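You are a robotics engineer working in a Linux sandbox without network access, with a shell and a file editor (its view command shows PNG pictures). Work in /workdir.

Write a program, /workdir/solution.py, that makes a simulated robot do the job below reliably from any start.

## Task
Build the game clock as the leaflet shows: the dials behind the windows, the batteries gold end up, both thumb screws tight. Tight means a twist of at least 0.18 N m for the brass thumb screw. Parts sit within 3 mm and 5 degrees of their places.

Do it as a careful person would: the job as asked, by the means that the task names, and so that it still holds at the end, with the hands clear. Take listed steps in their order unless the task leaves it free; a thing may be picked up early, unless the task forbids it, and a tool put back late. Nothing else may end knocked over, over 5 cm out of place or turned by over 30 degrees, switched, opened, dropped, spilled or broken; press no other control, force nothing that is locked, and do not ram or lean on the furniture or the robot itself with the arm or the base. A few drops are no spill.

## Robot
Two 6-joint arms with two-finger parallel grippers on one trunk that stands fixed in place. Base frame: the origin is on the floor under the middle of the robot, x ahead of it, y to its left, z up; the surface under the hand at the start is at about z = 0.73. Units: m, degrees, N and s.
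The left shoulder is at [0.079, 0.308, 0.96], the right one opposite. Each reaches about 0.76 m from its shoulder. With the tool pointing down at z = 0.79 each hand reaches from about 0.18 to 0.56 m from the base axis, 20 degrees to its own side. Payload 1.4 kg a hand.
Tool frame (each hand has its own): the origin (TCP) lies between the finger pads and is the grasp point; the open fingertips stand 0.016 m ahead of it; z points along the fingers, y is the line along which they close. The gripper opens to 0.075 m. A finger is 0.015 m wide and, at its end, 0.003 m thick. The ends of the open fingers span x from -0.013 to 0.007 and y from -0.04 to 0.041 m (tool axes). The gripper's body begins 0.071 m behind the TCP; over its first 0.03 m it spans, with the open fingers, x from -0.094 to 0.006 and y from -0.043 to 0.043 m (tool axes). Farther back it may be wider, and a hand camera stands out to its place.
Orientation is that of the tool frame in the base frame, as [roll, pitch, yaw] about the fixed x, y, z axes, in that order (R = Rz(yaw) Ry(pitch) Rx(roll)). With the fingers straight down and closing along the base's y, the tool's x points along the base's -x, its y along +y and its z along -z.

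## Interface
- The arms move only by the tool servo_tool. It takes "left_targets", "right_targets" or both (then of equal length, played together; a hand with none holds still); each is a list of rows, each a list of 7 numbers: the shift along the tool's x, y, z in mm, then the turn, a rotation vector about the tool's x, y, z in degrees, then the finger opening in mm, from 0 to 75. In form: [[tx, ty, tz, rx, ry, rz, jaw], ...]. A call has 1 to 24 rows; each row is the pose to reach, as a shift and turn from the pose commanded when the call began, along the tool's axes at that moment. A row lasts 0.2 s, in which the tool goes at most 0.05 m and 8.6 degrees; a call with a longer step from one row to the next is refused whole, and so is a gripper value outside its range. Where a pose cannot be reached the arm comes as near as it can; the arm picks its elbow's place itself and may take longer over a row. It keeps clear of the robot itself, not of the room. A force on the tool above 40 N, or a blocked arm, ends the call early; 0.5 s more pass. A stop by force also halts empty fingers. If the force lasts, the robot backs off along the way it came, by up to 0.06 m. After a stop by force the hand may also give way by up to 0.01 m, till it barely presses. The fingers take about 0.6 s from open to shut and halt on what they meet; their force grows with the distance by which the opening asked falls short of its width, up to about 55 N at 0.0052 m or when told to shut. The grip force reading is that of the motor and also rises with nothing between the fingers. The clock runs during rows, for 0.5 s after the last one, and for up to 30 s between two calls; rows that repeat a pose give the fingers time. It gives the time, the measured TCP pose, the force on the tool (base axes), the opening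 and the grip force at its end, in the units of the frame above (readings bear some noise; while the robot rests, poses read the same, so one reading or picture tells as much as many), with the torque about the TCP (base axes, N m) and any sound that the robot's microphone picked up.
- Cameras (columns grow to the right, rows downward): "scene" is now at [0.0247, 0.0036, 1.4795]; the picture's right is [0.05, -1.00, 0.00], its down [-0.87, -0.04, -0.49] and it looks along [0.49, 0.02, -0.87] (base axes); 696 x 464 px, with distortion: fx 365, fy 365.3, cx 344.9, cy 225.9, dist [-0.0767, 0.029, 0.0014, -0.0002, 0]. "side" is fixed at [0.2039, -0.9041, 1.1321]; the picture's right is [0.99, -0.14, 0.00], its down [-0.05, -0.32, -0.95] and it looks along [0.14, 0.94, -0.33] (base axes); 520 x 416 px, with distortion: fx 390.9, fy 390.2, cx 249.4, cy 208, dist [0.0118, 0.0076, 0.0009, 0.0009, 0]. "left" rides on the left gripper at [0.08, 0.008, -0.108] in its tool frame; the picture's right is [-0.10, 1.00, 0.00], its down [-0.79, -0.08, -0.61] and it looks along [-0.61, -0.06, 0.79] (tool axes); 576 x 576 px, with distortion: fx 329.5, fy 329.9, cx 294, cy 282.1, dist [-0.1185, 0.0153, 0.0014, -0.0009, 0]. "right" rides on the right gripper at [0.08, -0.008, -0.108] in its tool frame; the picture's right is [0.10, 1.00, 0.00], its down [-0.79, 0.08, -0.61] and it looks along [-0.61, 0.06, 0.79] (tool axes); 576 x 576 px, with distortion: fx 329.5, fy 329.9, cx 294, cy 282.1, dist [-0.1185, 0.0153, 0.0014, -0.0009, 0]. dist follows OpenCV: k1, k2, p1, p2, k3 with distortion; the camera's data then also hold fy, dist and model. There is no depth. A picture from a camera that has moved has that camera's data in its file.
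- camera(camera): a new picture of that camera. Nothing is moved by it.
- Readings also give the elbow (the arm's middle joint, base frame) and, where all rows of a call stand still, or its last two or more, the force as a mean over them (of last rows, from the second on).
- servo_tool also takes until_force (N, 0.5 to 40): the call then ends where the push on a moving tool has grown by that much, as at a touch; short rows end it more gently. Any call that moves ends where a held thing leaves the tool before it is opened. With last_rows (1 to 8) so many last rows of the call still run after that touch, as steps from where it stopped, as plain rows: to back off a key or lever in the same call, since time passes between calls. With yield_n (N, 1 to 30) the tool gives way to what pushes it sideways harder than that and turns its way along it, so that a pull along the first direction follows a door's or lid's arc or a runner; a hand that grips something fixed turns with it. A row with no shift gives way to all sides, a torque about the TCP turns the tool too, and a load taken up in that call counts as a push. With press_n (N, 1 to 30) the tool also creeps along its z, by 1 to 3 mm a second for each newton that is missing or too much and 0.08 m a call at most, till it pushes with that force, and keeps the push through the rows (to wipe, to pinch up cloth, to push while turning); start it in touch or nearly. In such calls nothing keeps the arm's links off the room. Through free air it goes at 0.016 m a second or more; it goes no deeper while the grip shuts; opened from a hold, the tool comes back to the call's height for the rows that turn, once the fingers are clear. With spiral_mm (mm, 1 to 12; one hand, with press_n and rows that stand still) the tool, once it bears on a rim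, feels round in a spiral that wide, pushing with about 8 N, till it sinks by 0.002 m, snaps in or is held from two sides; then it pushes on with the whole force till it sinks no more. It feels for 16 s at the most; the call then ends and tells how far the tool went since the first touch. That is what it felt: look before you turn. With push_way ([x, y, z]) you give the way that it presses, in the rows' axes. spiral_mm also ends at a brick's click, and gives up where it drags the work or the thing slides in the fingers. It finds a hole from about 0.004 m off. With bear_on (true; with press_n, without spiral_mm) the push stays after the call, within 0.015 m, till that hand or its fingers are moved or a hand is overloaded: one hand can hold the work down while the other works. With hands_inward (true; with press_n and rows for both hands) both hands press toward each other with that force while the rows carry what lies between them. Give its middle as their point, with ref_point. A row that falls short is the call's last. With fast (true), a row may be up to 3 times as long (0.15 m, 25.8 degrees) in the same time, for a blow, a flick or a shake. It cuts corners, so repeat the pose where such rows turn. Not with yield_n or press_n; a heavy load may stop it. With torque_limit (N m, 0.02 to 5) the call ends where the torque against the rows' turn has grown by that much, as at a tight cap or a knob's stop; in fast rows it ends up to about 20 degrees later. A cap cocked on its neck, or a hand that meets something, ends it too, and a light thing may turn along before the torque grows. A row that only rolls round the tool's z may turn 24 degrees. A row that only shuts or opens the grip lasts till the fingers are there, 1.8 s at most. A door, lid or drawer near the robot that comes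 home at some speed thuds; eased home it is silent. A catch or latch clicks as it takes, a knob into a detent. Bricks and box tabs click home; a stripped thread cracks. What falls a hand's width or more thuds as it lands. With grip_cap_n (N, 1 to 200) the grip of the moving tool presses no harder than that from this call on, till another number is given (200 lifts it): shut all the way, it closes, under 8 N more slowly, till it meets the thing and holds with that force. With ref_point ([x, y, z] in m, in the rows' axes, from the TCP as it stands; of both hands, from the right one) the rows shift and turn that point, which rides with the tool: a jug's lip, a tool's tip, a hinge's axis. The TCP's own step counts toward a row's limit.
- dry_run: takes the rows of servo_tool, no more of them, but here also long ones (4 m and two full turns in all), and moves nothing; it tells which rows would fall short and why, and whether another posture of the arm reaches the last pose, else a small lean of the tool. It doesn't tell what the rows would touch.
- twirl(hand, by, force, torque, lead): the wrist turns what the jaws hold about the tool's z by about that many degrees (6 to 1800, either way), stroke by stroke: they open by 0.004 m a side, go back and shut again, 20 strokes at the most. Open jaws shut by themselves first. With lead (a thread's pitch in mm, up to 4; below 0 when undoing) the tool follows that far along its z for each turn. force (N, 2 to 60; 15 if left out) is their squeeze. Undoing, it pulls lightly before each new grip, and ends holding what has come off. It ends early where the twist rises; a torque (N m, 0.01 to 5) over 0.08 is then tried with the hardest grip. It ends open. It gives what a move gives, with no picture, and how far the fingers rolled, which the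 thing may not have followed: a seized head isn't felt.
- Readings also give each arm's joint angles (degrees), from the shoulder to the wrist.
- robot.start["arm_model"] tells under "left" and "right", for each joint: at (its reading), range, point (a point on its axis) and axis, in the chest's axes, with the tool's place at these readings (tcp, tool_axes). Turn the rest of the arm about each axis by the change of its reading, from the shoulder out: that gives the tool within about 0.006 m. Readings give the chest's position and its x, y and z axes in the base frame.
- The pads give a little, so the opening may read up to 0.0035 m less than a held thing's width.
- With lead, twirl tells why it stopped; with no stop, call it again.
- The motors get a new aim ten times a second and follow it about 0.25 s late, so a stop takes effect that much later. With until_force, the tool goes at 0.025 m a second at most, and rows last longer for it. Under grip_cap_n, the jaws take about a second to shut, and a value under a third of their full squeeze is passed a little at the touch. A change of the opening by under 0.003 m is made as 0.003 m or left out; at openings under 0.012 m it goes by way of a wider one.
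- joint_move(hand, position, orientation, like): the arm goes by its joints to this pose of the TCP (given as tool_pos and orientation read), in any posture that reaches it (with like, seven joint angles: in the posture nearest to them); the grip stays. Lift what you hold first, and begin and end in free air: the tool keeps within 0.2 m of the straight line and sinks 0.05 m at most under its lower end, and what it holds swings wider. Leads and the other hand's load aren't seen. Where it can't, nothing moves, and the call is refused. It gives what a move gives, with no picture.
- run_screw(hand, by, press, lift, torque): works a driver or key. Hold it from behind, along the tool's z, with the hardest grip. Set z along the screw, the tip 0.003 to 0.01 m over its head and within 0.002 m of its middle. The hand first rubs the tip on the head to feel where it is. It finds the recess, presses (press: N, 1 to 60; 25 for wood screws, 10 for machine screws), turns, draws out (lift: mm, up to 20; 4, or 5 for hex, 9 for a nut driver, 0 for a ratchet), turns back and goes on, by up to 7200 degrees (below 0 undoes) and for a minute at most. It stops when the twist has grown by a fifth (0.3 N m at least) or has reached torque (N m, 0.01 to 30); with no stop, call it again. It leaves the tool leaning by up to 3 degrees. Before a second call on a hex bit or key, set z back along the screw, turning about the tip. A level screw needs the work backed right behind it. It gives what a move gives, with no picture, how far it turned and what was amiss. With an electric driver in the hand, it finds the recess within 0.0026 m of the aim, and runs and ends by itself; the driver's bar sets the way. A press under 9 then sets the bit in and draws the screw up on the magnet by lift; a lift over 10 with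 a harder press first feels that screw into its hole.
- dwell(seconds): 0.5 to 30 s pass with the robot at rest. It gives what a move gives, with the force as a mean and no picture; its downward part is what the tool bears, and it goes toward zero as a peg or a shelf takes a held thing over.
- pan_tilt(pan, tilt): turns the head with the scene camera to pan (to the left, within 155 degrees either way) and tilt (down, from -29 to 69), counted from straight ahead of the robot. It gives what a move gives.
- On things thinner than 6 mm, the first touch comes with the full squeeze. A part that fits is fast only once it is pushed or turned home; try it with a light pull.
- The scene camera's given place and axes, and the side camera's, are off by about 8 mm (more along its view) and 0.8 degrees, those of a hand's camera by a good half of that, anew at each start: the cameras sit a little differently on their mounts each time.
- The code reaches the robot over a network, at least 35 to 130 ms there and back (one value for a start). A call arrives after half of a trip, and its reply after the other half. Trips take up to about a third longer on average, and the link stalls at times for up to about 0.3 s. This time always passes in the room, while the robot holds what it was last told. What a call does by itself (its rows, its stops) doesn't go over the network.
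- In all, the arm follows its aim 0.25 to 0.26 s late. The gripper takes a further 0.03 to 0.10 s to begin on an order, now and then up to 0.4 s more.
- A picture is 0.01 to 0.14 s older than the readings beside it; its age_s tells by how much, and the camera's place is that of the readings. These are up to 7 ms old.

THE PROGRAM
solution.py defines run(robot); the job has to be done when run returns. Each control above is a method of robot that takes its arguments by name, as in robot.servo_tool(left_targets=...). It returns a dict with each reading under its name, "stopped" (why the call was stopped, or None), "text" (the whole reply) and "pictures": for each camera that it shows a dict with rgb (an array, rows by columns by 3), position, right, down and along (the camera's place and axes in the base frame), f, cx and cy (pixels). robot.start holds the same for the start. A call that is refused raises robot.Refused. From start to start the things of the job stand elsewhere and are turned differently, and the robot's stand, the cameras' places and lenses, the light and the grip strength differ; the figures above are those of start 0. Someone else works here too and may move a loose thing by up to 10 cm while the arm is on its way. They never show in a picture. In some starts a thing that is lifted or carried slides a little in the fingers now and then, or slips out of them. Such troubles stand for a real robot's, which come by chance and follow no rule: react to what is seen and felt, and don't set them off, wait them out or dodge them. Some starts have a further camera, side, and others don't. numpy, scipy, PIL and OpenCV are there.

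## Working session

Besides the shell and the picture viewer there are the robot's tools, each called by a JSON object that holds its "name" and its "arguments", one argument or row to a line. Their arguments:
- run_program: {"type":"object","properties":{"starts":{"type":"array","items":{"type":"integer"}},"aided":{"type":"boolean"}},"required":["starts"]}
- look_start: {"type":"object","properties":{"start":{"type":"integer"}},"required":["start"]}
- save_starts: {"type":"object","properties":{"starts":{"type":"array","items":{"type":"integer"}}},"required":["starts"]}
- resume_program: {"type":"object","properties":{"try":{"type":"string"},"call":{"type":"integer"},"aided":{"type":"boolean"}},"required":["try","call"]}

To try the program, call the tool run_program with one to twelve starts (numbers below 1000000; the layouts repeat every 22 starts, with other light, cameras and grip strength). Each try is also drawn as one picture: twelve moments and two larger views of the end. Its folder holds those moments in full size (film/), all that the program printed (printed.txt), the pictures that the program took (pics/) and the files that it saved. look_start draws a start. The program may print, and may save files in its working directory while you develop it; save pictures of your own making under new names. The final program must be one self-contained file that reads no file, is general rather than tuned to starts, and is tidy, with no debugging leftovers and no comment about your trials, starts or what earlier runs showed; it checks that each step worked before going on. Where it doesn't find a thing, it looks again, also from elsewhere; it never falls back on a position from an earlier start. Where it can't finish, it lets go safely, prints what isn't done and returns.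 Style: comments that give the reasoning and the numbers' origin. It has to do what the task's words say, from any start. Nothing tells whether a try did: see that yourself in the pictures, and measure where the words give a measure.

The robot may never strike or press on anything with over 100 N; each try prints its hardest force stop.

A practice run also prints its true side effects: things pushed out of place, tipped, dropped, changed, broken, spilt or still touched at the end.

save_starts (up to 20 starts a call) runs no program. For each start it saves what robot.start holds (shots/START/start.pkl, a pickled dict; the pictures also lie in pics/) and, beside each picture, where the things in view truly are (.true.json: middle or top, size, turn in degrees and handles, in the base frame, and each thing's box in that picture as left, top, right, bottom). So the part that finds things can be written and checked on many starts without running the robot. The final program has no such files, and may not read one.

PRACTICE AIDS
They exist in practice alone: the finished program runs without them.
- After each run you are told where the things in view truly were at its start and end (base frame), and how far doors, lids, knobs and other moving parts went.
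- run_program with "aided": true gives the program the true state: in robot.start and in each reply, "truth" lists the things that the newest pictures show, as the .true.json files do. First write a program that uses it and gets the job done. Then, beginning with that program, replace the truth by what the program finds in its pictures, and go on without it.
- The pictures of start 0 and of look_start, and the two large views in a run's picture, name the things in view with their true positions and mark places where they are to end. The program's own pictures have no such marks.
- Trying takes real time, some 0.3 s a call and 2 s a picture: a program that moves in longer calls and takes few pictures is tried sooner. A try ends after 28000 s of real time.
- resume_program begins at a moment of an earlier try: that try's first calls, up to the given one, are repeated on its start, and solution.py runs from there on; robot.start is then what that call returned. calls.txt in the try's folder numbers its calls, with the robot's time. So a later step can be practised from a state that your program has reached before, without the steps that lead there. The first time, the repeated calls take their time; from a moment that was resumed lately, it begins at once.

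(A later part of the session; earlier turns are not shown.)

```bash
cd /workdir; cat src/85_job.py
```

```text
# ------------------------------------------------------------------------------------ job

class Builder:
    """Goes through the leaflet, one move at a time, and picks itself up when one goes wrong."""
    PATIENCE = 12  # moves, good or bad, that one step of the leaflet may take

    def __init__(self, robot):
        self.world = World(robot.start)
        self.hands = [Hand(robot, self.world, arm) for arm in self.world.arms]
        self.scout, self.planner = Scout(self.world, self.hands), Planner(self.world, self.hands)
        self.seats = self.planner.seats
        self.active = self.hands[0]  # the hand that moved last
        self.site = None  # where the case is to go, and the parts that are in the way there
        self.placed = False  # the case stands where it can be worked on
        self.shoves = 4  # how often a part may still be shoved before its turn
        self.closed = 0  # the number of seats that are shut in, the top's included

    def use(self, hand):
        """Gives the table to one hand."""
        self.active = next(other for other in self.hands if other is not hand)
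        self.active.park()
        self.active = hand
        return hand

    def todo(self):
        return [seat for seat in self.seats[self.closed:] if seat.thing is None]

    def loose(self):
        seated = [seat.thing for seat in self.seats]
        return [t for t in self.world.things if t.kind in PINCHES and t.kind != "case" and t not in seated]

    # -- finding things

    def missing(self, seats):
        """The kinds of which fewer have been seen twice than these seats need."""
        kinds = [seat.kind for seat in seats]
        known = [t.kind for t in self.loose() if (t.parent if t.kind == "pane" and not t.root() else t).belief > 1]
        cases = [self.world.case] if self.world.case else self.world.named("case")
        return {kind for kind in kinds if known.count(kind) < kinds.count(kind)} | \
            (set() if any(case.belief > 1 for case in cases) else {"case"})

    def survey(self):
        """Looks over the table with both hands in turn, until all parts are known and a further
        picture would add less than about 250 square cm."""
        for hand in self.hands:
            hand.grip(0)
            hand.look()
        gains = [np.inf]
        for turns in range(10):
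            hand = self.use(self.hands[turns % 2])
            gains += [self.scout.sweep(hand) for _ in range(4)]
            if turns and not self.missing(self.seats) and max(gains[-5], gains[-1]) < 45:
                break

    def nearest_hand(self, point):
        return min(self.hands, key=lambda hand: norm(hand.arm.base[:3, 3] - point)
                   - 0.1 * (hand is self.active) + (hand.held() is not None))

    def inspect(self, thing, **options):
        """Looks at a thing from elsewhere, with the hand that is nearer. Tells if it showed."""
        return self.scout.inspect(self.use(self.nearest_hand(thing.middle())), thing, **options)

    def seek(self, seats):
        """Looks for what these seats lack: again at all that was seen but once, and over the
        table, beginning where it has been forgotten. Tells whether all is found."""
        world, checked, sweeps = self.world, [], 0
        while (missing := self.missing(seats)) and sweeps < 18:
            world.astray = missing - {"case", "pane"}
            glimpsed = [t for t in world.children(None)
                        if t.belief == 1 and t.kind.removesuffix(" holder") in missing and t not in checked]
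            if glimpsed and len(checked) < 8:
                checked.append(glimpsed[0])
                self.inspect(glimpsed[0])
                continue
            # The hands take turns of three pictures. After one turn each, all is looked at anew.
            if sweeps in (6, 12):
                self.scout.covered[:] = 0
            self.scout.sweep(self.use(self.hands[self.hands.index(self.active) - (sweeps % 3 == 0 < sweeps)]))
            sweeps += 1
        world.astray = set()
        return not missing

    def find(self, seats):
        if not self.seek(seats):
            raise Trouble("not found: " + ", ".join(self.missing(seats)))

    def choose_case(self):
        """Settles which thing is the case, and makes sure which side its windows are on."""
        self.find([])
        case = self.world.named("case")[0]
        for _ in range(4):
            if case.facing < 3 and case in self.world.things:
                self.inspect(case)
        say("facing %.1f" % case.facing)  # DEV
        if case not in self.world.things or case.facing < 1:
            raise Trouble("the case's windows can't be made out")
        self.world.case = case

    # -- moving things

    def carry(self, thing, plan, seat=None):
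        """Makes the next move of a plan (cost, Move). Tells whether that reached the goal."""
        cost, move = plan
        if not np.isfinite(cost):
            raise Trouble(f"there is no way to bring the {thing.kind} to its place", thing)
        say(thing.kind, move.hand.arm.name, "cost %.1f" % cost, move.end, "tilt %.0f/%.0f" % tuple(angle_between(np.array([move.start @ move.tool, move.goal @ move.tool])[:, :3, 2], -Z) / DEG), "skew %.0f" % (norm(gap(move.tool, move.approach)[3:]) / DEG), "t", move.hand.reply["time_s"])  # DEV
        self.use(move.hand)
        carry = Carry(self.world, move, thing)
        if not thing.root():
            try:
                carry.pick()
            except Trouble:
                thing.failures.append(move.start @ move.approach)
                raise
        if seat and move.end is not None:
            try:
                carry.insert(seat)
            except Trouble:
                seat.failures.append(move)
                move.hand.balks += 1
                raise
        else:
            carry.put()
        self.world.excused = []
        return move.end is not None

    def set_down(self, thing):
        """Puts what a hand holds on the table, wherever there is room."""
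        anywhere = np.zeros((1, 2, len(self.planner.grips[thing.kind].tool)))
        self.carry(thing, self.planner.plan(thing, thing.pose()[None], anywhere, aside=True))

    def shove(self, thing, gone=()):
        """Pushes a stuck part elsewhere, where it has to be found anew. Tells if there is a way."""
        if not (plan := self.planner.shove(thing, gone)):
            return False
        hand, start, end = plan
        say("shove", thing.kind, hand.arm.name, np.round(thing.middle() / MM), "by", np.round((end - start)[:3, 3] / MM), "tilt %.0f" % (angle_between(start[:3, 2], -Z) / DEG))  # DEV
        before = thing.middle()
        self.use(hand).grip(0)
        hand.travel(hand.arm.angles(shifted(start, RISE * Z)))
        hand.look()
        if thing not in self.world.things or norm(thing.middle() - before) > 8 * MM:
            raise Trouble(f"the {thing.kind} is not where it was", thing)
        start, end = shifted(np.array([start, end]), thing.middle() - before)
        hand.glide(start, 3 * MM, free=False)
        self.world.forget(thing)
        self.scout.forget(end[:3, 3], 0.12)
        hand.glide(end, 3 * MM, free=False)
        hand.glide(shifted(end, 0.15 * (start - end)[:3, 3] + RISE * Z), free=False)
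        hand.look()
        return True

    def choose_site(self):
        """The case mostly stands too far out for the hands to work in it. Parts that are stuck
        for good are freed first, while there is still room round them."""
        self.seek(self.todo())
        gone = [self.world.case] + self.loose()
        for thing in self.loose():
            if self.shoves and thing.belief > 1 and self.planner.stuck(thing, gone):
                self.shoves -= 1
                if self.shove(thing, gone):
                    return
        self.site = self.planner.site(self.world.case, self.todo(), self.loose())
        self.placed = self.site is None
        say("site", self.site and (np.round(self.site[0][:2, 3], 3), round(np.arctan2(self.site[0][1, 0], self.site[0][0, 0]) / DEG), [t.kind for t in self.site[1]]), np.round(self.planner.dev, 1))  # DEV

    def move_case(self):
        """Makes one move toward that. After trouble, the site is chosen anew."""
        case, planner, (site, blockers) = self.world.case, self.planner, self.site
        self.site = None
        if blockers:
            thing = blockers[0]
            seat = next(seat for seat in self.seats if seat.kind == thing.kind)
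            if thing in self.world.things:
                self.carry(thing, planner.plan(thing, *planner.puts(thing, seat, site), [(case.shape, site)], True))
            self.site = site, blockers[1:]
        else:
            self.placed = self.carry(case, planner.plan(case, *planner.picks(case, site)))
            self.site = None if self.placed else (site, [])

    def install(self, seat):
        """Makes one move toward filling a seat."""
        self.find([seat])
        things = [t for t in self.loose() if t.kind == seat.kind]
        things = [t for t in things if t.root()] or things
        for thing in things:
            if not thing.root() and norm(seat.misfit(self.world.case, thing)[:3]) < 4 * MM:
                seat.thing = thing
                return self.confirm(seat)
        plans = [self.planner.topple(t) if t.kind == "rocker" and abs(t.pose()[2, 2]) < 0.5 else
                 self.planner.plan(t, *self.planner.puts(t, seat, self.world.case.pose())) for t in things]
        best = np.argmin([plan[0] + 3 * (t.belief < 2) for t, plan in zip(things, plans)])
        if not np.isfinite(plans[best][0]):
            if any(self.planner.stuck(thing) and self.shove(thing) for thing in things):
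                return
            # It may be the case's place that stands in the way.
            self.placed = self.closed > 0
        if self.carry(things[best], plans[best], seat):
            self.confirm(seat)

    def confirm(self, seat):
        """Looks whether a part sits in its seat; if not, it is a loose part again.

        The hand felt it go in, so it takes pictures from two sides to say otherwise.
        """
        world, thing, against = self.world, seat.thing, 0
        for n in range(4):
            seat.fill(world, thing)
            if n:
                self.inspect(thing, distance=0.17)
            else:
                self.active.look()
            say("  seated", thing.seen == world.pictures, thing.hidden, thing.belief, seat.misfit(world.case, thing))  # DEV
            if not seat.holds(world.case, thing):
                against += 1
            elif thing.seen == world.pictures or not against and (n or thing.hidden):
                break
            if against == 2:
                seat.thing = None
                world.attach(thing, None)
                world.sought.add(seat.kind)
                raise Trouble(f"the {thing.kind} is not in its seat", thing)
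        thing.play, thing.belief = None, 4
        if all(other.kind != seat.kind for other in self.todo()):
            world.sought.discard(seat.kind)
            for spare in [t for t in self.loose() if t.kind == seat.kind]:
                world.forget(spare)
        if seat.kind == "top":
            self.close_case(seat)

    def close_case(self, seat):
        """From here on the case and its top are one thing, and nothing inside shows."""
        world, case = self.world, self.world.case
        for thing in world.children(case):
            world.forget(thing)
        case.kind, case.shape = "closed case", SHAPES["closed case"]
        world.sought = world.sought - {"case"} | {"closed case"}
        self.closed = self.seats.index(seat) + 1

    def tighten(self, seat):
        hand, tool, poses = self.planner.stroke(seat.thing)
        say("twirl", hand.arm.name, "tilt %.0f" % (angle_between(tool[:3, 2], -Z) / DEG), "stroke", 15 * len(poses) - 15, "t", hand.reply["time_s"])  # DEV
        Twirl(self.world, seat, self.use(hand), tool, poses).run()

    # -- when something goes wrong

    def recover(self, trouble):
        """Backs off, and finds out where things are now."""
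        world, hand, suspect = self.world, self.active, trouble.thing
        world.excused, world.astray = [], set()
        if hand.lost_hold():
            suspect, hand.load = hand.held(), 0
            print(f"The {suspect.kind} was dropped.")
            self.scout.forget(suspect.middle(), 0.25)
            if suspect is world.case:
                world.reset(suspect, pose(suspect.pose()[:3, :3], (*suspect.pose()[:2, 3], TABLE)), spread(10, 3))
                suspect.belief = 1
            else:
                world.forget(suspect)
        if not hand.held() and hand.arm.width > hand.jaw + 2 * MM:
            hand.grip(hand.arm.width + NARROW)
        if hand.arm.tool()[2, 3] < TABLE + 0.2:
            hand.rise(0.07)
        if suspect is not None and not suspect.root():
            self.scout.forget(suspect.middle(), 0.15)
            if suspect.kind == "pane" and suspect in world.things:
                suspect = suspect.parent
            before = suspect.pose()
            for _ in range(2):
                if suspect not in world.things or self.inspect(suspect):
                    if norm(gap(before, suspect.pose())[:3]) < 4 * MM:
                        world.excused = [suspect] + world.children(suspect)
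                    break
            else:
                suspect.belief = min(suspect.belief, 1) - 1
                if suspect.parent is None and suspect is not world.case:
                    world.forget(suspect)

    # -- the whole job

    def next_step(self):
        """The name of the first step that is still to do, and a function that makes one move of it."""
        world = self.world
        if world.case is None:
            return "finding the case", self.choose_case
        todo, held = self.todo(), self.active.held()
        # A part that will not go in may sit otherwise in the fingers than it seems to.
        if held and (not (self.placed and todo and held.kind == todo[0].kind)
                     or self.active.balks > 1 and held.kind != "pane"):
            return f"putting down the {held.kind}", lambda: self.set_down(held)
        if world.case.belief < 2:
            return "finding the case", lambda: self.find([])
        for seat in self.seats[self.closed:]:
            if seat.thing and seat.thing.belief <= 0 and not held and seat.twist < Twirl.NEEDED:
                return f"checking the {seat.kind}", lambda: self.confirm(seat)
        if not self.placed:
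            return ("moving the case", self.move_case) if self.site else ("choosing its place", self.choose_site)
        if todo:
            return f"the {todo[0].kind} (part {self.seats.index(todo[0]) + 1})", lambda: self.install(todo[0])
        for seat in self.seats[-2:]:
            if seat.twist < Twirl.NEEDED:
                return f"tightening screw {self.seats.index(seat) - 8}", lambda: self.tighten(seat)
        return None, None

    def build(self):
        tries = {}
        while (step := self.next_step())[0]:
            name, move = step
            tries[name] = tries.get(name, 0) + 1
            if tries[name] > self.PATIENCE:
                print(f"Giving up on {name}.")
                return
            self.mark(name)  # DEV
            self.attempt(move)

    def attempt(self, move):
        """Makes a move; after trouble it recovers, and from trouble in that as well."""
        for _ in range(3):
            try:
                return move()
            except Trouble as trouble:
                print(f"Trouble: {trouble}.")
                move = lambda trouble=trouble: self.recover(trouble)

    def finish(self):
        """Puts down what is held, takes the hands clear and says how things stand."""
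        for hand in self.hands:
            if hand.held():
                self.attempt(lambda: self.set_down(hand.held()))
        for hand in sorted(self.hands, key=lambda hand: hand is not self.active):
            self.active = hand
            self.attempt(hand.park)
        undone = [f"the {seat.kind} is not in" for seat in self.todo()]
        undone += ["a screw is not tight" for seat in self.seats[-2:] if seat.thing and seat.twist < Twirl.NEEDED]
        twists = " and ".join(f"{seat.twist:.2f}" for seat in self.seats[-2:])
        print("Not done: " + "; ".join(undone) if undone else f"The clock is built; its screws took {twists} N m.")

    def mark(self, *a):  # DEV
        pass  # DEV


def run(robot):
    builder = Builder(robot)
    builder.attempt(builder.survey)
    builder.build()
    builder.finish()
```

```bash
cd /workdir; cat src/75_planning.py
```

```text
# ------------------------------------------------------------------------------- planning
# Costs are sums of small numbers, 1 for a mild drawback; what can't be done costs infinity.

RISE = 0.04  # how far the hand comes straight down on a part, and lifts it
STROKE_GAP = 10 * MM  # how much wider than a screw's head the fingers go back round it
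STOPOVER = 4  # the cost of putting a part down to grip it anew
# The upright hand round the head of a screw that stands in the case, every 15 degrees of roll.
TWIRLS = pose(about(Z, np.arange(24) * 15 * DEG) @ FLANGE[:3, :3], 0.137 * Z)
# The hand with its fingertips at the origin: leaning every way by up to 40 degrees, at every roll.
SHOVES = np.array([pose(about(Z, way) @ about(Y, lean) @ about(Z, roll) @ FLANGE[:3, :3]) @ pose(p=-16 * MM * Z)
                   for way, lean, roll in grid(range(0, 360, 45), (0, 12, 26, 40), range(0, 360, 30)) * DEG])


def cheapest(costs):
    return np.unravel_index(np.argmin(costs), costs.shape)


class Move:
    """One carrying of a thing: the hand, its grip, and the thing's poses as they suit that grip.

    end: the number of the goal that it goes to, or None for a stopover.
    """

    def __init__(self, hand, grips, grip, start, goal, end):
        self.hand, self.grip, self.start, self.goal, self.end = hand, grip, start, goal, end
        self.tool, self.width = grips.tool[grip], grips.width[grip]
        self.approach, self.opening = grips.approach[grip], grips.opening[grip]


class Planner:
    """Chooses hands, grips and places. Its tables of costs run over (pose, hand, grip)."""

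    def __init__(self, world, hands):
        self.world, self.hands = world, hands
        self.grips = {kind: Grips(kind) for kind in PINCHES}
        self.seats = seats(self.grips)

    def strain(self, tools, low=0, high=RISE):
        """The cost of each hand's posture (last axis) on the straight way up from tool poses."""
        ends = np.array([shifted(tools, np.multiply.outer(rise, Z)) for rise in (low, high)])
        costs = []
        for hand in self.hands:
            q = solve(hand.arm.base, ends) - hand.arm.errors[0]
            spare = room(q).min(0)
            cost = 1.5 * np.clip(1 - spare / (20 * DEG), 0, 1) ** 2
            cost += np.clip(np.abs(q[0, ..., 4]) / (40 * DEG) - 1, 0, 2)
            costs.append(np.where(spare > 4 * DEG, cost, np.inf))
        # The wrist has to stay off the slab that the arms stand on.
        wrist = apply(ends[0], inv(FLANGE)[:3, 3])
        slab = np.where((wrist[..., 0] < 0.21) & (wrist[..., 2] < 0.96), np.inf, 0)
        return np.stack(costs, -1) + slab[..., None]

    def stances(self, tools, width, scene, low=0, high=RISE, cost=0, usable=workable):
        """The costs of tools (pose, grip) that are open so wide, among the things of a scene."""
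        low, width, cost = (np.broadcast_to(a, tools.shape[:2]) for a in (low, width, cost))
        cost = cost + 3 * np.abs(tools[..., 2, 1])
        costs = np.full((*tools.shape[:2], 2), np.inf)
        some = usable(tools) & np.isfinite(cost)
        costs[some] = cost[some, None] + self.strain(tools[some], low[some], high)
        for hand, table in zip(self.hands, np.moveaxis(costs, -1, 0)):
            for share in (0, 0.5, 1):
                some = np.isfinite(table)
                if some.any():
                    rise = low[some] + share * (high - low[some])
                    q = hand.arm.angles(shifted(tools[some], np.outer(rise, Z)))
                    clear = hand.clearance(q, width[some], scene=scene, cap=0.012, alone=True)
                    table[some] += np.where(clear > 3 * MM, 0.7 * (1 - clear / 0.012) ** 2, np.inf)
        return np.swapaxes(costs, 1, 2)

    def picks(self, thing, T, ghosts=(), gone=()):
        """The poses that are like T, and the costs of the grips on a thing that lies so.

        ghosts: (shape, pose) of what will be there by then. gone: things that will not.
        """
        world, grips, poses = self.world, self.grips[thing.kind], alike(thing.kind, T)
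        tools = poses[:, None] @ grips.approach
        cost = np.zeros(tools.shape[:2])
        for failure in thing.failures:
            cost += 3 * (norm(tools - failure).sum(-1) < 0.8)
        inside = [(t.shape, T @ t.local) for t in world.children(thing)]
        costs = self.stances(tools, grips.opening, world.obstacles(thing, *gone) + inside + list(ghosts), cost=cost)
        if thing.kind == "pane" and thing.parent:
            # The holder needs room to turn with the pane.
            v, g = np.nonzero(np.isfinite(costs).any(1) & (grips.opening > grips.width + WIDE + MM))
            turned = tools[v, g] @ inv(poses[v] @ grips.tool[g]) @ thing.parent.pose()
            points = self.outline("pane holder", turned)
            scene = world.obstacles(thing.parent, *gone) + list(ghosts)
            tight = nearest(points, np.zeros(points.shape[1]), scene, 0.01) < 3 * MM
            costs[v[tight], :, g[tight]] += 20
        return poses, costs

    def holding(self, thing):
        """The same for a thing that is in a hand: only the grip that it has is possible."""
        grips = self.grips[thing.kind]
        off = gap(inv(thing.local), grips.tool)
        costs = np.full((1, 2, len(off)), np.inf)
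        costs[0, self.world.arms.index(thing.parent),
              np.argmin(norm(off[:, :3]) + 0.05 * norm(off[:, 3:]) + 1e-4 * grips.cost)] = 0
        return thing.pose()[None], costs

    def puts(self, thing, seat, T):
        """The same for a seat, with the case at pose T."""
        grips, poses = self.grips[seat.kind], T @ seat.poses
        scene = self.world.obstacles(self.world.case, thing)
        costs = self.stances(poses[:, None] @ grips.tool, grips.width + NARROW, scene,
                             seat.drop, seat.over, seat.cost)
        for move in seat.failures:
            costs[:, self.hands.index(move.hand), move.grip] += 0.7
            costs[move.end, self.hands.index(move.hand)] += 0.7
        return poses, costs

    def places(self, yaws):
        """Poses on a 2 cm grid on the table, where it is known and within reach."""
        ground, every = self.world.ground, np.s_[::2, ::2]
        fine = (ground.inside > 0.02) & (ground.apart > 0) & (ground.reach < 0.56) & (ground.reach > 0.18)
        spots = pose(p=ground.points.reshape(*ground.SIZE, 3)[every][fine[every]])
        return (spots[:, None] @ pose(about(Z, np.arange(yaws) * 2 * np.pi / yaws))).reshape(-1, 4, 4)

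    def outline(self, kind, poses):
        """Points about 10 mm apart along the edges of the box round a kind, and along its floor."""
        shape = SHAPES[kind]
        ticks = [np.linspace(a, b, int((b - a) / 0.012) + 2) for a, b in zip(shape.low, shape.high)]
        edges = [grid(*[t if j == k else t[[0, -1]] for j, t in enumerate(ticks)]) for k in range(3)]
        return apply(poses, np.vstack(edges + [grid(ticks[0], shape.middle[1:2], shape.low[2:])]))

    def elbow_room(self, kind, poses, scene, cap):
        """How far a kind at these poses stays from other things, the unknown and the table's edge."""
        ground, points = self.world.ground, self.outline(kind, poses)
        known = np.minimum(ground.at(ground.inside, points) + 0.01, ground.at(ground.apart, points) + 0.02)
        return np.minimum(known.min(1), nearest(points, np.zeros(points.shape[1]), scene, cap))

    def stopovers(self, thing, scene):
        """Poses on the table in which a thing could be left: the poses, rough costs of the
        grips there, and a fee for each."""
        kind, grips, found = thing.kind, self.grips[thing.kind], []
        for n, rest in enumerate(RESTING[kind]):
            upright = kind in ROUND and abs(rest[2, 2]) > 0.99
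            places = self.world.rng.permutation(self.places(1 if upright else 12))[:1500]
            free = self.elbow_room(kind, places @ rest, scene, 0.05)
            order = np.argsort(-free, kind="stable")[:120 if n else 400]
            order = order[free[order] > 0.015]
            tools = alike(kind, rest)[:, None] @ grips.tool
            some = workable(tools)
            widths = np.broadcast_to(grips.opening, some.shape)[some]
            some[some] = (apply(tools[some], hand_points(widths))[..., 2] - HAND_RADII).min(1) > 0
            costs = np.full((len(grips.tool), len(order), 2), np.inf)
            np.minimum.at(costs, np.nonzero(some)[1], self.strain(places[order] @ tools[some][:, None]))
            found.append((places[order] @ rest, np.moveaxis(costs, 0, -1),
                          STOPOVER + (n > 0) + 30 * (0.05 - free[order])))
        return map(np.concatenate, zip(*found))

    def plan(self, thing, goals, puts, ghosts=(), aside=False):
        """The cost of bringing a thing to one of the goals, and the next Move on that way.

        aside: that move has to be to a stopover, clear of the ghosts (things still to come).
        """
        grips = self.grips[thing.kind]
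        starts, picks = self.holding(thing) if thing.root() else self.picks(thing, thing.pose())
        take, onward = picks.min(0) + grips.cost, puts.min(0)

        def move(goals, puts, final):
            end, h, g = cheapest(take + puts)
            return Move(self.hands[h], grips, g, starts[picks[:, h, g].argmin()], goals[end], end if final else None)

        best = np.inf if aside else (take + onward).min(), move(goals, puts, True)
        # The pane could not be taken up again from the table.
        if best[0] < STOPOVER + 2 or thing.kind == "pane" and not aside:
            return best
        poses, rough, fees = self.stopovers(thing, self.world.obstacles(thing) + list(ghosts))
        if not len(poses):
            return best
        # What the rest of the way costs with each grip, and from each stopover.
        for _ in range(3):
            rest = fees + (rough + grips.cost + onward).min((1, 2))
            onward = np.minimum(onward, (rough + rest[:, None, None]).min(0))
        total = (take + rough).min((1, 2)) + rest
        for i in np.argsort(total)[:12]:
            if total[i] < best[0] - 0.5:
                stops, there = self.picks(thing, poses[i], ghosts)
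                cost = (take + there).min() + fees[i] + (there + grips.cost + onward).min()
                if cost < best[0]:
                    best = cost, move(stops, there, False)
        return best

    def topple(self, thing):
        """The like for a rocker on its side, which no grip can lay flat. It is let go leaning
        50 degrees, and falls by itself from 33 degrees on."""
        grips, scene = self.grips["rocker"], self.world.obstacles(thing)
        starts, picks = self.holding(thing) if thing.root() else self.picks(thing, thing.pose())
        take = picks.min(0) + grips.cost
        places = self.world.rng.permutation(self.places(12))[:1500]
        places = places[np.argsort(-self.elbow_room("rocker", places, scene, 0.06), kind="stable")[:60]]
        goals = np.concatenate([alike("rocker", T @ shifted(resting("rocker", (40, 0)), 4 * MM * Z)) for T in places])
        costs = take + self.stances(goals[:, None] @ grips.tool, grips.width + NARROW, scene, 3 * MM,
                                    cost=take.min(0), usable=lambda tools: tools[..., 2, 2] < -0.5)
        end, h, g = cheapest(costs)
        return costs.min(), Move(self.hands[h], grips, g, starts[picks[:, h, g].argmin()], goals[end], None)

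    def stuck(self, thing, gone=()):
        """Whether a part lies so that no grip can get at it. The pane can't be helped then."""
        return not (thing.root() or thing.kind == "pane" or
                    np.isfinite(self.picks(thing, thing.pose(), gone=gone)[1]).any())

    def shove(self, thing, gone=()):
        """How shut fingertips best push a stuck part out into the open, by 3, 6 or 9 cm: the
        hand and the tool's first and last pose. None if there is no way."""
        T, middle, scene = thing.pose(), thing.middle(), self.world.obstacles(thing)
        body, best = apply(T, thing.shape.body), (np.inf, None)
        for way in about(Z, np.arange(24) * 15 * DEG) @ X:
            # The tips come down 12 mm behind the part, to 4.5 mm above what it lies on.
            tip = np.r_[middle[:2], body[:, 2].min() + 4.5 * MM] + way * ((body - middle) @ way).min()
            tools = shifted(SHOVES, (tip + np.outer(np.arange(-12, 90, 10) * MM, way))[:, None])
            costs = self.stances(tools[:1], 0, self.world.obstacles(), cost=2 + 2 * SHOVES[:, 2, 2])[0]
            path = shifted(T, np.outer(np.arange(10) * 0.01, way))
            free = self.elbow_room(thing.kind, path, scene, 0.03)
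            for n in (3, 6, 9):
                if costs.min() > best[0] or np.isinf(costs.min()) or free[:n + 1].min() < min(free[0], 5 * MM) - 2 * MM:
                    break
                there = self.stances(tools[n - 1:n + 2], 0, scene, cost=np.where(np.isinf(costs.min(0)), np.inf, 0))
                costs = np.maximum(costs, there.max(0))
                take = (self.picks(thing, path[n], gone=gone)[1] + self.grips[thing.kind].cost).min()
                total = costs.min() + min(take, 10) + 100 * (0.03 - free[n]) + 0.1 * n
                if total < best[0]:
                    h, g = cheapest(costs)
                    best = total, (self.hands[h], tools[0, g], tools[n + 1, g])
        return best[1]

    def twirls(self, sites, seat):
        """The cost of turning a screw with the case at these sites, as (site, roll, hand); the
        wrist needs 30 degrees to either side of that roll."""
        costs = self.strain(sites[:, None] @ pose(p=seat.local[:3, 3] * (1, 1, 0)) @ TWIRLS, -0.01, 0.03)
        return np.max([np.roll(costs, k, 1) for k in range(-2, 3)], 0)

    def stroke(self, screw):
        """The best way to turn a screw that stands in the case: the hand, its grip, and the
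        screw's poses (in the case) from the beginning of a stroke to its end."""
        grips, case = self.grips["screw"], self.world.case
        poses = pose(about(Z, -np.arange(24) * 15 * DEG), screw.local[:3, 3])
        costs = self.stances(case.pose() @ poses[:, None] @ grips.tool, grips.width + STROKE_GAP,
                             self.world.obstacles(screw), -3 * MM, 0.025, 3 * grips.cost)
        costs += (angle_between(grips.tool[:, :3, 2], -Z) / (20 * DEG)) ** 2
        # From 30 to 150 degrees a stroke; short strokes take long.
        lengths = range(3, 12)
        runs = np.array([np.mean([np.roll(costs, -k, 0) for k in range(n)], 0) + 10 / (n - 1) for n in lengths])
        n, first, h, g = cheapest(runs)
        if not np.isfinite(runs.min()):
            raise Trouble("no hand can get at a screw to turn it", case)
        return self.hands[h], grips.tool[g], np.roll(poses, -first, 0)[:lengths[n]]

    def site(self, case, todo, loose):
        """Where the case is best put for the seats still to do, of which the first must be
        possible there. Returns that pose and the loose parts in the way; None if it stays."""
        world, ground = self.world, self.world.ground
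        sites = np.concatenate([case.pose()[None], self.places(24)])
        cost = sum(np.minimum(self.twirls(sites, seat).min((1, 2)), 12) for seat in self.seats[-2:])
        order = np.r_[0, 1 + np.argsort(cost[1:] + world.rng.uniform(0, 6, len(sites) - 1))[:4000]]
        sites, cost = sites[order], cost[order]
        fixed = world.obstacles(case, *[t for t in loose if t.kind != "pane"])
        fee = np.where(self.elbow_room("case", sites, fixed, 0.02) > 0.012, 2.0, np.inf)
        points = self.outline("case", sites)
        cost += 20 * np.maximum(0.1 - ground.at(ground.free, points).min(1), 0)
        # A part close beside the case is hard to get at, and one closer still has to go first.
        apart = np.array([nearest(points, np.zeros(points.shape[1]), [(t.shape, t.pose())], 0.15) for t in loose])
        fee += np.where(apart < 0.02, STOPOVER + 1, np.maximum(1.5 - 25 * apart, 0)).sum(0)
        fee[0] = 0
        order = np.r_[0, 1 + np.argsort((cost + fee)[1:] + world.rng.uniform(0, 4, len(sites) - 1))[:250]]
        sites, cost, apart = sites[order], (cost + fee)[order], apart[:, order]

        order = [seat.kind for seat in todo]

        def take(thing, ghosts=(), gone=()):
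            return (self.picks(thing, thing.pose(), ghosts, gone)[1].min(0) + self.grips[thing.kind].cost).T

        def in_turn(thing, ghosts=()):
            """The costs of a part's grips once the parts before it are gone."""
            before = [t for t in loose if t.kind in order[:order.index(thing.kind)]]
            return take(thing, ghosts, [case] + before)

        def way(there, takes, detour, g=slice(None)):
            return np.minimum((there + takes[g]).min((-1, -2)), there.min((-1, -2)) + takes.min() + detour)

        def effort(takes, sites=slice(None)):
            total = 0
            for n, (seat, g, there) in enumerate(works):
                ways = [way(there[sites], takes[t], np.inf if t.kind == "pane" else STOPOVER + 3, g)
                        for t in takes if t.kind == seat.kind]
                # What can't be done here takes another move of the case, but not once that is shut.
                total += np.minimum(np.mean(ways or [0], 0), 1000 if not n else 14 if seat in self.seats[:7] else 40)
            return total

        works = []
        for seat in todo:
            some = np.arange(len(seat.poses)) % (1 + (seat.kind in ROUND)) == 0
            v, g = np.nonzero(np.isfinite(seat.cost) & some[:, None])
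            tools = sites[:, None] @ seat.poses[v] @ self.grips[seat.kind].tool[g]
            works.append((seat, g, self.strain(tools, seat.drop[v, g], seat.over) + seat.cost[v, g, None]))
        takes = {thing: in_turn(thing) for thing in loose if thing.kind in order}
        cost[1:] += way(self.strain(sites[1:, None] @ self.grips["case"].tool), take(case), STOPOVER + 3)
        # The best few are checked with the case standing there, in the way of the fingers.
        best, hopes = (np.inf, 0, []), cost + effort(takes)
        for i in np.argsort(hopes)[:10]:
            if hopes[i] >= best[0]:
                break
            near = {t: d[i] for t, d in zip(loose, apart) if d[i] < 0.15 and t in takes}
            # The case may come to stand 8 mm nearer to a part than planned.
            ghosts = {t: shifted(sites[i], 8 * MM * bool(i) * unit((t.middle() - sites[i, :3, 3]) * (1, 1, 0)))
                      for t in near}
            barred = {t: in_turn(t, [(case.shape, ghosts[t])]) for t in near}
            blockers = [t for t in near if i and (near[t] < 0.02 or barred[t].min() > take(t).min() + STOPOVER + 1)]
            total = cost[i] + effort(takes | {t: barred[t] for t in near if t not in blockers}, i)
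            total += sum(take(t).min() + (STOPOVER + 1) * (near[t] >= 0.02) for t in blockers)
            if total < best[0]:
                best = total, i, blockers
        self.dev = best[0], hopes.min(), hopes[0]  # DEV
        return (sites[best[1]], best[2]) if best[1] else None
```

```bash
cd /workdir; cat src/80_handling.py
```

```text
# ------------------------------------------------------------------------------- handling

# Weights in N, from how far the arm sags under them.
WEIGHTS = {"case": 7.0, "top": 1.0, "movement": 0.6, "pane": 0.5}


class Carry:
    """Carries out one Move: takes the thing up, and sets it down or into its seat."""

    def __init__(self, world, move, thing):
        self.world, self.move, self.thing, self.hand, self.arm = world, move, thing, move.hand, move.hand.arm

    def pads(self):
        return self.arm.tool() @ pose(p=PAD * Z)

    def shown(self, thing):
        return thing in self.world.things and thing.seen == self.world.pictures

    def grip(self, rise=0.0):
        return shifted(like(self.thing.kind, self.thing.pose(), self.move.start) @ self.move.approach, rise * Z)

    def approach(self):
        """Comes down on the thing in stages. Each picture shows whether it is still there, and
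        the nearer ones where it is to a fraction of a millimetre."""
        hand, thing = self.hand, self.thing
        hand.grip(self.move.opening)
        planned, sightings = self.grip(), []
        for stage in range(3):
            if stage == 0:
                high = hand.raised(self.arm.angles(self.grip(RISE)), 0.07)
                if hand.clearance(high[None])[0] < 0.01:
                    continue
                hand.travel(high)
            elif stage == 1:
                hand.travel(self.arm.angles(self.grip(RISE)))
            else:
                hand.glide(self.grip(0.012))
            belief, blocked = thing.belief, stage == 2 and self.arm.tool()[2, 3] > self.grip(0.018)[2, 3]
            hand.look()
            if blocked:
                raise Trouble(f"something is in the way above the {thing.kind}", thing)
            # The pane hardly shows edge on, but its holder does.
            sightings.append(stage > 0 and (self.shown(thing) or self.shown(thing.parent)))
            change = gap(planned, self.grip())
            say("  look", stage, self.shown(thing), thing.hidden, change)  # DEV
            if thing not in self.world.things or thing.belief < belief:
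                raise Trouble(f"the {thing.kind} is not where it was", thing)
            if norm(change[:3]) > 8 * MM or norm(change[3:]) > 8 * DEG:
                raise Trouble(f"the {thing.kind} lies otherwise than it seemed")
        if not any(sightings) and thing not in self.world.excused:
            raise Trouble(f"the {thing.kind} can't be made out from above it", thing)

    def pick(self):
        world, hand, thing, move = self.world, self.hand, self.thing, self.move
        self.approach()
        # The joints stick, so the hand lands a millimetre or two off; by much more if it meets
        # something. Across the fingers there is the most room for that.
        bias = np.zeros(6)
        for tolerance in (1.8 * MM, 2.2 * MM, 2.6 * MM, 3.2 * MM):
            hand.glide(self.grip() @ nudge(bias), 3 * MM, free=False)
            miss = gap(self.grip(), self.arm.tool())
            say("  miss", miss)  # DEV
            if norm(miss[:3] * (1, 0.6, 1)) < tolerance:
                break
            hand.glide(self.grip(0.012))
            bias[:3] -= 0.6 * np.clip(miss[:3], -3 * MM, 3 * MM)
        else:
            raise Trouble(f"the hand does not get down to the {thing.kind}", thing)
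        hand.grip(0)
        say("  width %.1f of %.1f, %.0f N" % (self.arm.width / MM, move.width / MM, hand.reply[self.arm.name + "_grip_force"]))  # DEV
        # The pads give by up to 3.5 mm.
        if not max(move.width - 4 * MM, move.width / 3) < self.arm.width < move.width + 2.5 * MM:
            hand.grip(move.opening)
            world.unsettle(thing, spread((3, 3, 0.1), (0.1, 0.1, 5)))
            raise Trouble(f"the fingers did not close on the {thing.kind} as they should", thing)
        # The pads centre the thing and turn it flat to them; along them it stays as it was.
        pads, ideal = self.pads(), self.arm.tool() @ inv(move.tool)
        stood = like(thing.kind, thing.pose(), move.start)
        off = gap(pads, stood @ move.approach @ inv(move.tool) @ inv(ideal) @ pads) * (1, 0, 1, 0, 1, 0)
        held = pads @ nudge(off) @ inv(pads) @ ideal
        if thing.kind == "pane":
            world.sought.discard("pane")
            world.reset(thing.parent, held @ inv(stood) @ thing.parent.pose(), spread((3, 3, 0.2), (0.2, 0.2, 3)))
        world.reset(thing, held, spread((1, 0.3, 1), (0.7, 1.5, 0.7)), self.arm, pads)
        thing.play = world.doubt(thing, spread((3, 0.1, 3), (0.3, 7, 0.3)), pads)
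        hand.span, hand.balks = self.arm.width, 0
        self.weigh(sum(WEIGHTS.get(t.kind, 0.2) for t in [thing] + world.children(thing)))
        hand.glide(shifted(self.arm.tool(), RISE * Z), 4 * MM)
        self.check_hold()

    def weigh(self, load):
        """The links bend unseen under a load, by about 0.4 degrees under the case."""
        self.world.moved(self.arm, abs(load - self.hand.load) * 8 * DEG)
        self.hand.load = load

    def check_hold(self):
        """Looks at the thing in the fingers, where it may have slid. Tells whether it showed."""
        if self.hand.lost_hold():
            raise Trouble(f"the {self.thing.kind} slipped out of the fingers")
        self.world.unsettle(self.thing, spread((0.4, 0.03, 0.4), (0.05, 0.5, 0.05)), self.pads())
        before = self.thing.local  # DEV
        self.hand.look()
        say("  hold", self.shown(self.thing), self.thing.hidden, "case", self.shown(self.world.case), gap(before, self.thing.local))  # DEV
        return self.shown(self.thing)

    def aim(self, T):
        """The tool's pose that brings the thing to pose T."""
        return T @ inv(like(self.thing.kind, self.thing.local, inv(self.move.tool)))

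    def let_go(self, parent, rise):
        hand = self.hand
        self.weigh(0)
        self.world.attach(self.thing, parent)
        hand.grip(self.move.width + NARROW)
        # A finger that lies under the thing has to be drawn out lengthwise.
        tool = self.arm.tool()
        away = shifted(tool, rise * (Z if workable(tool) else -tool[:3, 2]))
        try:
            hand.glide(away, 4 * MM, free=False)
        except Stopped:
            # The robot also stops where a finger that still brushed the thing comes off it.
            hand.glide(away, 4 * MM, free=False)

    def put(self):
        """Sets the thing down on the table, and opens only when the table bears it."""
        world, hand, thing, goal = self.world, self.hand, self.thing, self.move.goal
        hand.travel(self.arm.angles(self.aim(shifted(goal, RISE * Z))))
        self.check_hold()
        others = world.obstacles()
        if nearest(apply(goal, thing.shape.body)[None], np.zeros(len(thing.shape.body)), others, 0.01)[0] < 2 * MM:
            raise Trouble(f"the place for the {thing.kind} is no longer free")
        hand.glide(self.aim(shifted(goal, 0.01 * Z)))
        hand.glide(self.aim(shifted(goal, -3 * MM * Z)), 2 * MM, free=False)
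        if hand.load > 1:
            self.weigh(0)
            hand.glide(self.aim(shifted(goal, -3 * MM * Z)), free=False)
        say("  down", gap(self.aim(goal), self.arm.tool()))  # DEV
        if thing.pose()[2, 3] > goal[2, 3] + 7 * MM:
            raise Trouble(f"something is under the {thing.kind}")
        self.let_go(None, RISE)
        world.reset(thing, goal, spread((3, 3, 0.2), (0.3, 0.3, 4)))
        thing.failures.clear()
        if not workable(self.arm.tool()):
            world.forget(thing)
        hand.look()
        say("  put", self.shown(thing), gap(goal, thing.pose()))  # DEV

    def insert(self, seat):
        """Puts the thing into its seat, and lets go once it is in."""
        world, hand, thing, case = self.world, self.hand, self.thing, self.world.case
        local, drop = seat.poses[self.move.end], seat.drop[self.move.end, self.move.grip]

        def aim(height, aside=np.zeros(3)):
            return self.aim(case.pose() @ shifted(local @ pose(about(Z, aside[2])), (*aside[:2], height)))

        found, planned = case.seen >= world.pictures - 1, aim(0)
        for stage in range(2):
            if stage:
                hand.glide(aim(seat.mouth + 5 * MM))
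            else:
                hand.travel(self.arm.angles(aim(seat.over + 8 * MM * (seat.kind != "pane"))))
            belief = case.belief
            self.check_hold()
            found = self.shown(case) or not stage and self.peek(aim(seat.over + 0.015)) or found
            # A poor fit in plain view is a warning; if it comes back, it is the light's doing.
            misfits = not self.shown(case) and not case.hidden
            if case.belief < belief or stage and (misfits or not found) and case not in world.excused:
                raise Trouble("the case is not where it was", case)
            change = gap(planned, aim(0))
            if norm(change[:3]) > 15 * MM or norm(change[3:]) > 8 * DEG:
                raise Trouble(f"the case has moved, or the {thing.kind} in the fingers")
            if not stage and norm(seat.misfit(case, thing)[:2]) > 3 * MM:
                hand.travel(self.arm.angles(aim(seat.over)))
        if not (self.peck(seat, aim, drop) and self.check_depth(seat)):
            height = seat.misfit(case, thing)[2]
            hand.glide(shifted(self.arm.tool(), max(seat.over - height, 0.01) * Z), free=False)
            raise Trouble(f"the {thing.kind} does not go in", case)
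        self.let_go(case, seat.over - drop)
        seat.fill(world, thing)

    def check_depth(self, seat):
        """The hand also gets down if the thing slides up in it, or goes down beside the case."""
        self.check_hold()
        off = seat.misfit(self.world.case, self.thing)
        say("  depth", off)  # DEV
        return norm(off[:2]) < 5.5 * MM and off[2] < seat.inside + 2 * MM

    def peek(self, hover):
        """Looks past a thing that hides the case, from one side or the other. Tells if it showed."""
        case = self.world.case
        asides = self.arm.angles(shifted(hover, np.outer((0.07, -0.07, 0.11, -0.11), case.pose()[:3, 1])))
        for q in asides[room(asides) > 6 * DEG][:3]:
            if self.hand.route(self.arm.q, q, self.hand.burden()):
                self.hand.travel(q)
                self.check_hold()
                if self.shown(case):
                    return True
        return False

    def peck(self, seat, aim, drop):
        """Works the thing down to the height at which it may be let go. Tells if it got there.

        Each stroke aims 8 mm past where the thing was held up, which presses with about 3 N.
        If it does not get on, it is lifted and tried again: where it landed tells how to aim
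        better, and after a few tries the aim wanders outward, in case the pictures misled.
        """
        hand, level, stalls, bias = self.hand, seat.mouth, 0, np.zeros(3)
        way, reach = [], 8 * MM
        for count in range(40):
            wander = max(stalls - 3, 0) ** 0.5 * np.array(
                [0.5 * MM * np.cos(2.4 * stalls), 0.5 * MM * np.sin(2.4 * stalls), 0.15 * DEG * np.sin(stalls)])
            start = aim(level + 4 * MM, wander + bias) if stalls else self.arm.tool()
            way.append(hand.straight(start, aim(max(level - reach, drop - 3 * MM), wander + bias), 2.5 * MM))
            hand.follow(np.vstack(way), free=False)
            now = seat.misfit(self.world.case, self.thing)
            say("  peck", count, "mouth %.1f drop %.1f" % (seat.mouth / MM, drop / MM), now)  # DEV
            if hand.lost_hold():
                break
            if now[2] < drop + 1.5 * MM or stalls >= 2 and now[2] < seat.inside:
                return True
            if now[2] < level - 3.5 * MM:
                # It has gone in, so this is where the opening is.
                way, reach, level, stalls = [], 16 * MM, now[2], 0
                bias[:2] += wander[:2]
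                continue
            bias[:2] -= 0.4 * np.clip(now[:2] - wander[:2], -3 * MM, 3 * MM)
            self.world.unsettle(self.world.case, spread((0.3, 0.3, 0), (0, 0, 0.15)))
            if stalls % 4 == 1:
                self.check_hold()
            way, reach, level, stalls = [], 8 * MM, seat.misfit(self.world.case, self.thing)[2], stalls + 1
            way.append(hand.straight(self.arm.tool(), shifted(self.arm.tool(), 5 * MM * Z)))
        return False


class Twirl:
    """Runs a thumb screw down with the fingers, stroke by stroke, and tightens it."""
    PITCH, TRAVEL = 1.0 * MM, 6.3 * MM  # from where it stands on its thread, to the top's face
    NEEDED, AIM = 0.18, 0.25  # N m; the readings scatter by 0.04

    def __init__(self, world, seat, hand, tool, poses):
        self.world, self.seat, self.screw, self.hand, self.arm = world, seat, seat.thing, hand, hand.arm
        # 2 mm deeper than a pinch, so that the pads cover the whole rim.
        self.tool, self.first, self.span = shifted(tool, -2 * MM * Z), poses[0, :3, :3], (len(poses) - 1) * 15 * DEG
        self.opening = 23.6 * MM + STROKE_GAP
        self.hold = np.eye(4)  # where the fingers took hold, against where they should have
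        self.idle = [0.07]  # torques read while the screw ran freely: mostly the wrist's own friction

    def aim(self, angle, rise=0.0):
        """The tool's pose so far into a stroke. The screw turns clockwise, seen from above."""
        foot = (*self.seat.local[:2, 3], self.screw.local[2, 3] + rise)
        return self.world.case.pose() @ pose(about(Z, -np.asarray(angle)) @ self.first, foot) @ self.tool

    def roll(self, start, end, **options):
        """Rolls about the screw: shut, as the fingers took hold, and 1 mm down; open, as is best."""
        angles = np.linspace(start, end, int(abs(end - start) / (7.2 * DEG)) + 2)[1:]
        tools = self.aim(angles) if self.hand.jaw else self.aim(angles, -MM) @ self.hold
        self.hand.follow(self.arm.angles(tools), free=len(angles) > 3, **options)
        return self.hand.reply[self.arm.name + "_ft_torque"][2]

    def look(self):
        """The wrist has to circle the screw, which may drag the case along by some millimetres."""
        world, case = self.world, self.world.case
        before, belief = case.pose(), case.belief
        world.unsettle(case, spread((1.5, 1.5, 0), (0, 0, 0.8)))
        world.unsettle(self.screw, spread((0, 0, 0.3), 0))
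        self.hand.look()
        say("  screw", self.screw.seen == world.pictures, case.seen == world.pictures, self.seat.misfit(case, self.screw), gap(before, case.pose())[[0, 1, 5]].round(4) * 1000, gap(self.aim(0), self.arm.tool()))  # DEV
        if case.belief < belief or norm(gap(before, case.pose())[:3]) > 0.015:
            raise Trouble("the case is not where it was", case)

    def take_hold(self):
        if norm(gap(self.aim(0), self.arm.tool())[:3]) > 3 * MM:
            self.hand.glide(self.aim(0), 3 * MM, free=False)
        self.hand.grip(0)
        if self.arm.width < 19 * MM:
            raise Trouble("the fingers missed a screw's head", self.screw)
        self.hold, self.screw.belief = inv(self.aim(0)) @ self.arm.tool(), 4

    def firm_up(self):
        """Turns on in steps of 3 degrees, reading the twist. Returns what it surely reached."""
        twists = [0, 0]
        for angle in np.arange(3 * DEG, min(self.span, 45 * DEG), 3 * DEG):
            twists.append(self.roll(angle - 3 * DEG, angle) - np.median(self.idle))
            if min(twists[-2:]) > self.AIM:
                break
        say("  twists", np.round(twists, 2), np.median(self.idle))  # DEV
        return np.minimum(twists[1:], twists[:-1]).max(), angle

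    def run(self):
        hand, seat, screw = self.hand, self.seat, self.screw
        hand.grip(self.opening)
        hand.travel(self.arm.angles(self.aim(0, 0.025)))
        self.look()
        hand.glide(self.aim(0, 0.012))
        self.look()
        lowest, turned, firm = seat.local[2, 3] - self.TRAVEL, 0, 0
        # Half as many turns again as it takes.
        while turned < 1.5 * 2 * np.pi * self.TRAVEL / self.PITCH and firm < 4:
            self.take_hold()
            if firm:
                twist, angle = self.firm_up()
                seat.twist = max(seat.twist, twist)
                firm = 4 if twist > self.AIM else firm + 1 if twist > 0.1 else 0
            else:
                try:
                    torque, angle = self.roll(0, self.span, torque_limit=0.2), self.span
                    firm = int(torque > np.median(self.idle) + 0.12)
                    self.idle += [torque] * (not firm)
                except Stopped:
                    firm, angle = 1, norm(gap(self.aim(0), self.arm.tool())[3:])
            screw.local[2, 3] = max(screw.local[2, 3] - self.PITCH * angle / (2 * np.pi), lowest)
            hand.grip(self.opening)
            turned += angle
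            if firm < 4:
                self.roll(angle, 0)
                self.look()
        say("  turned %.0f" % (turned / DEG))  # DEV
        hand.glide(shifted(self.arm.tool(), 0.025 * Z), 4 * MM, free=False)
        self.look()
        if seat.twist < self.NEEDED:
            raise Trouble("a screw does not get tight", screw)
```

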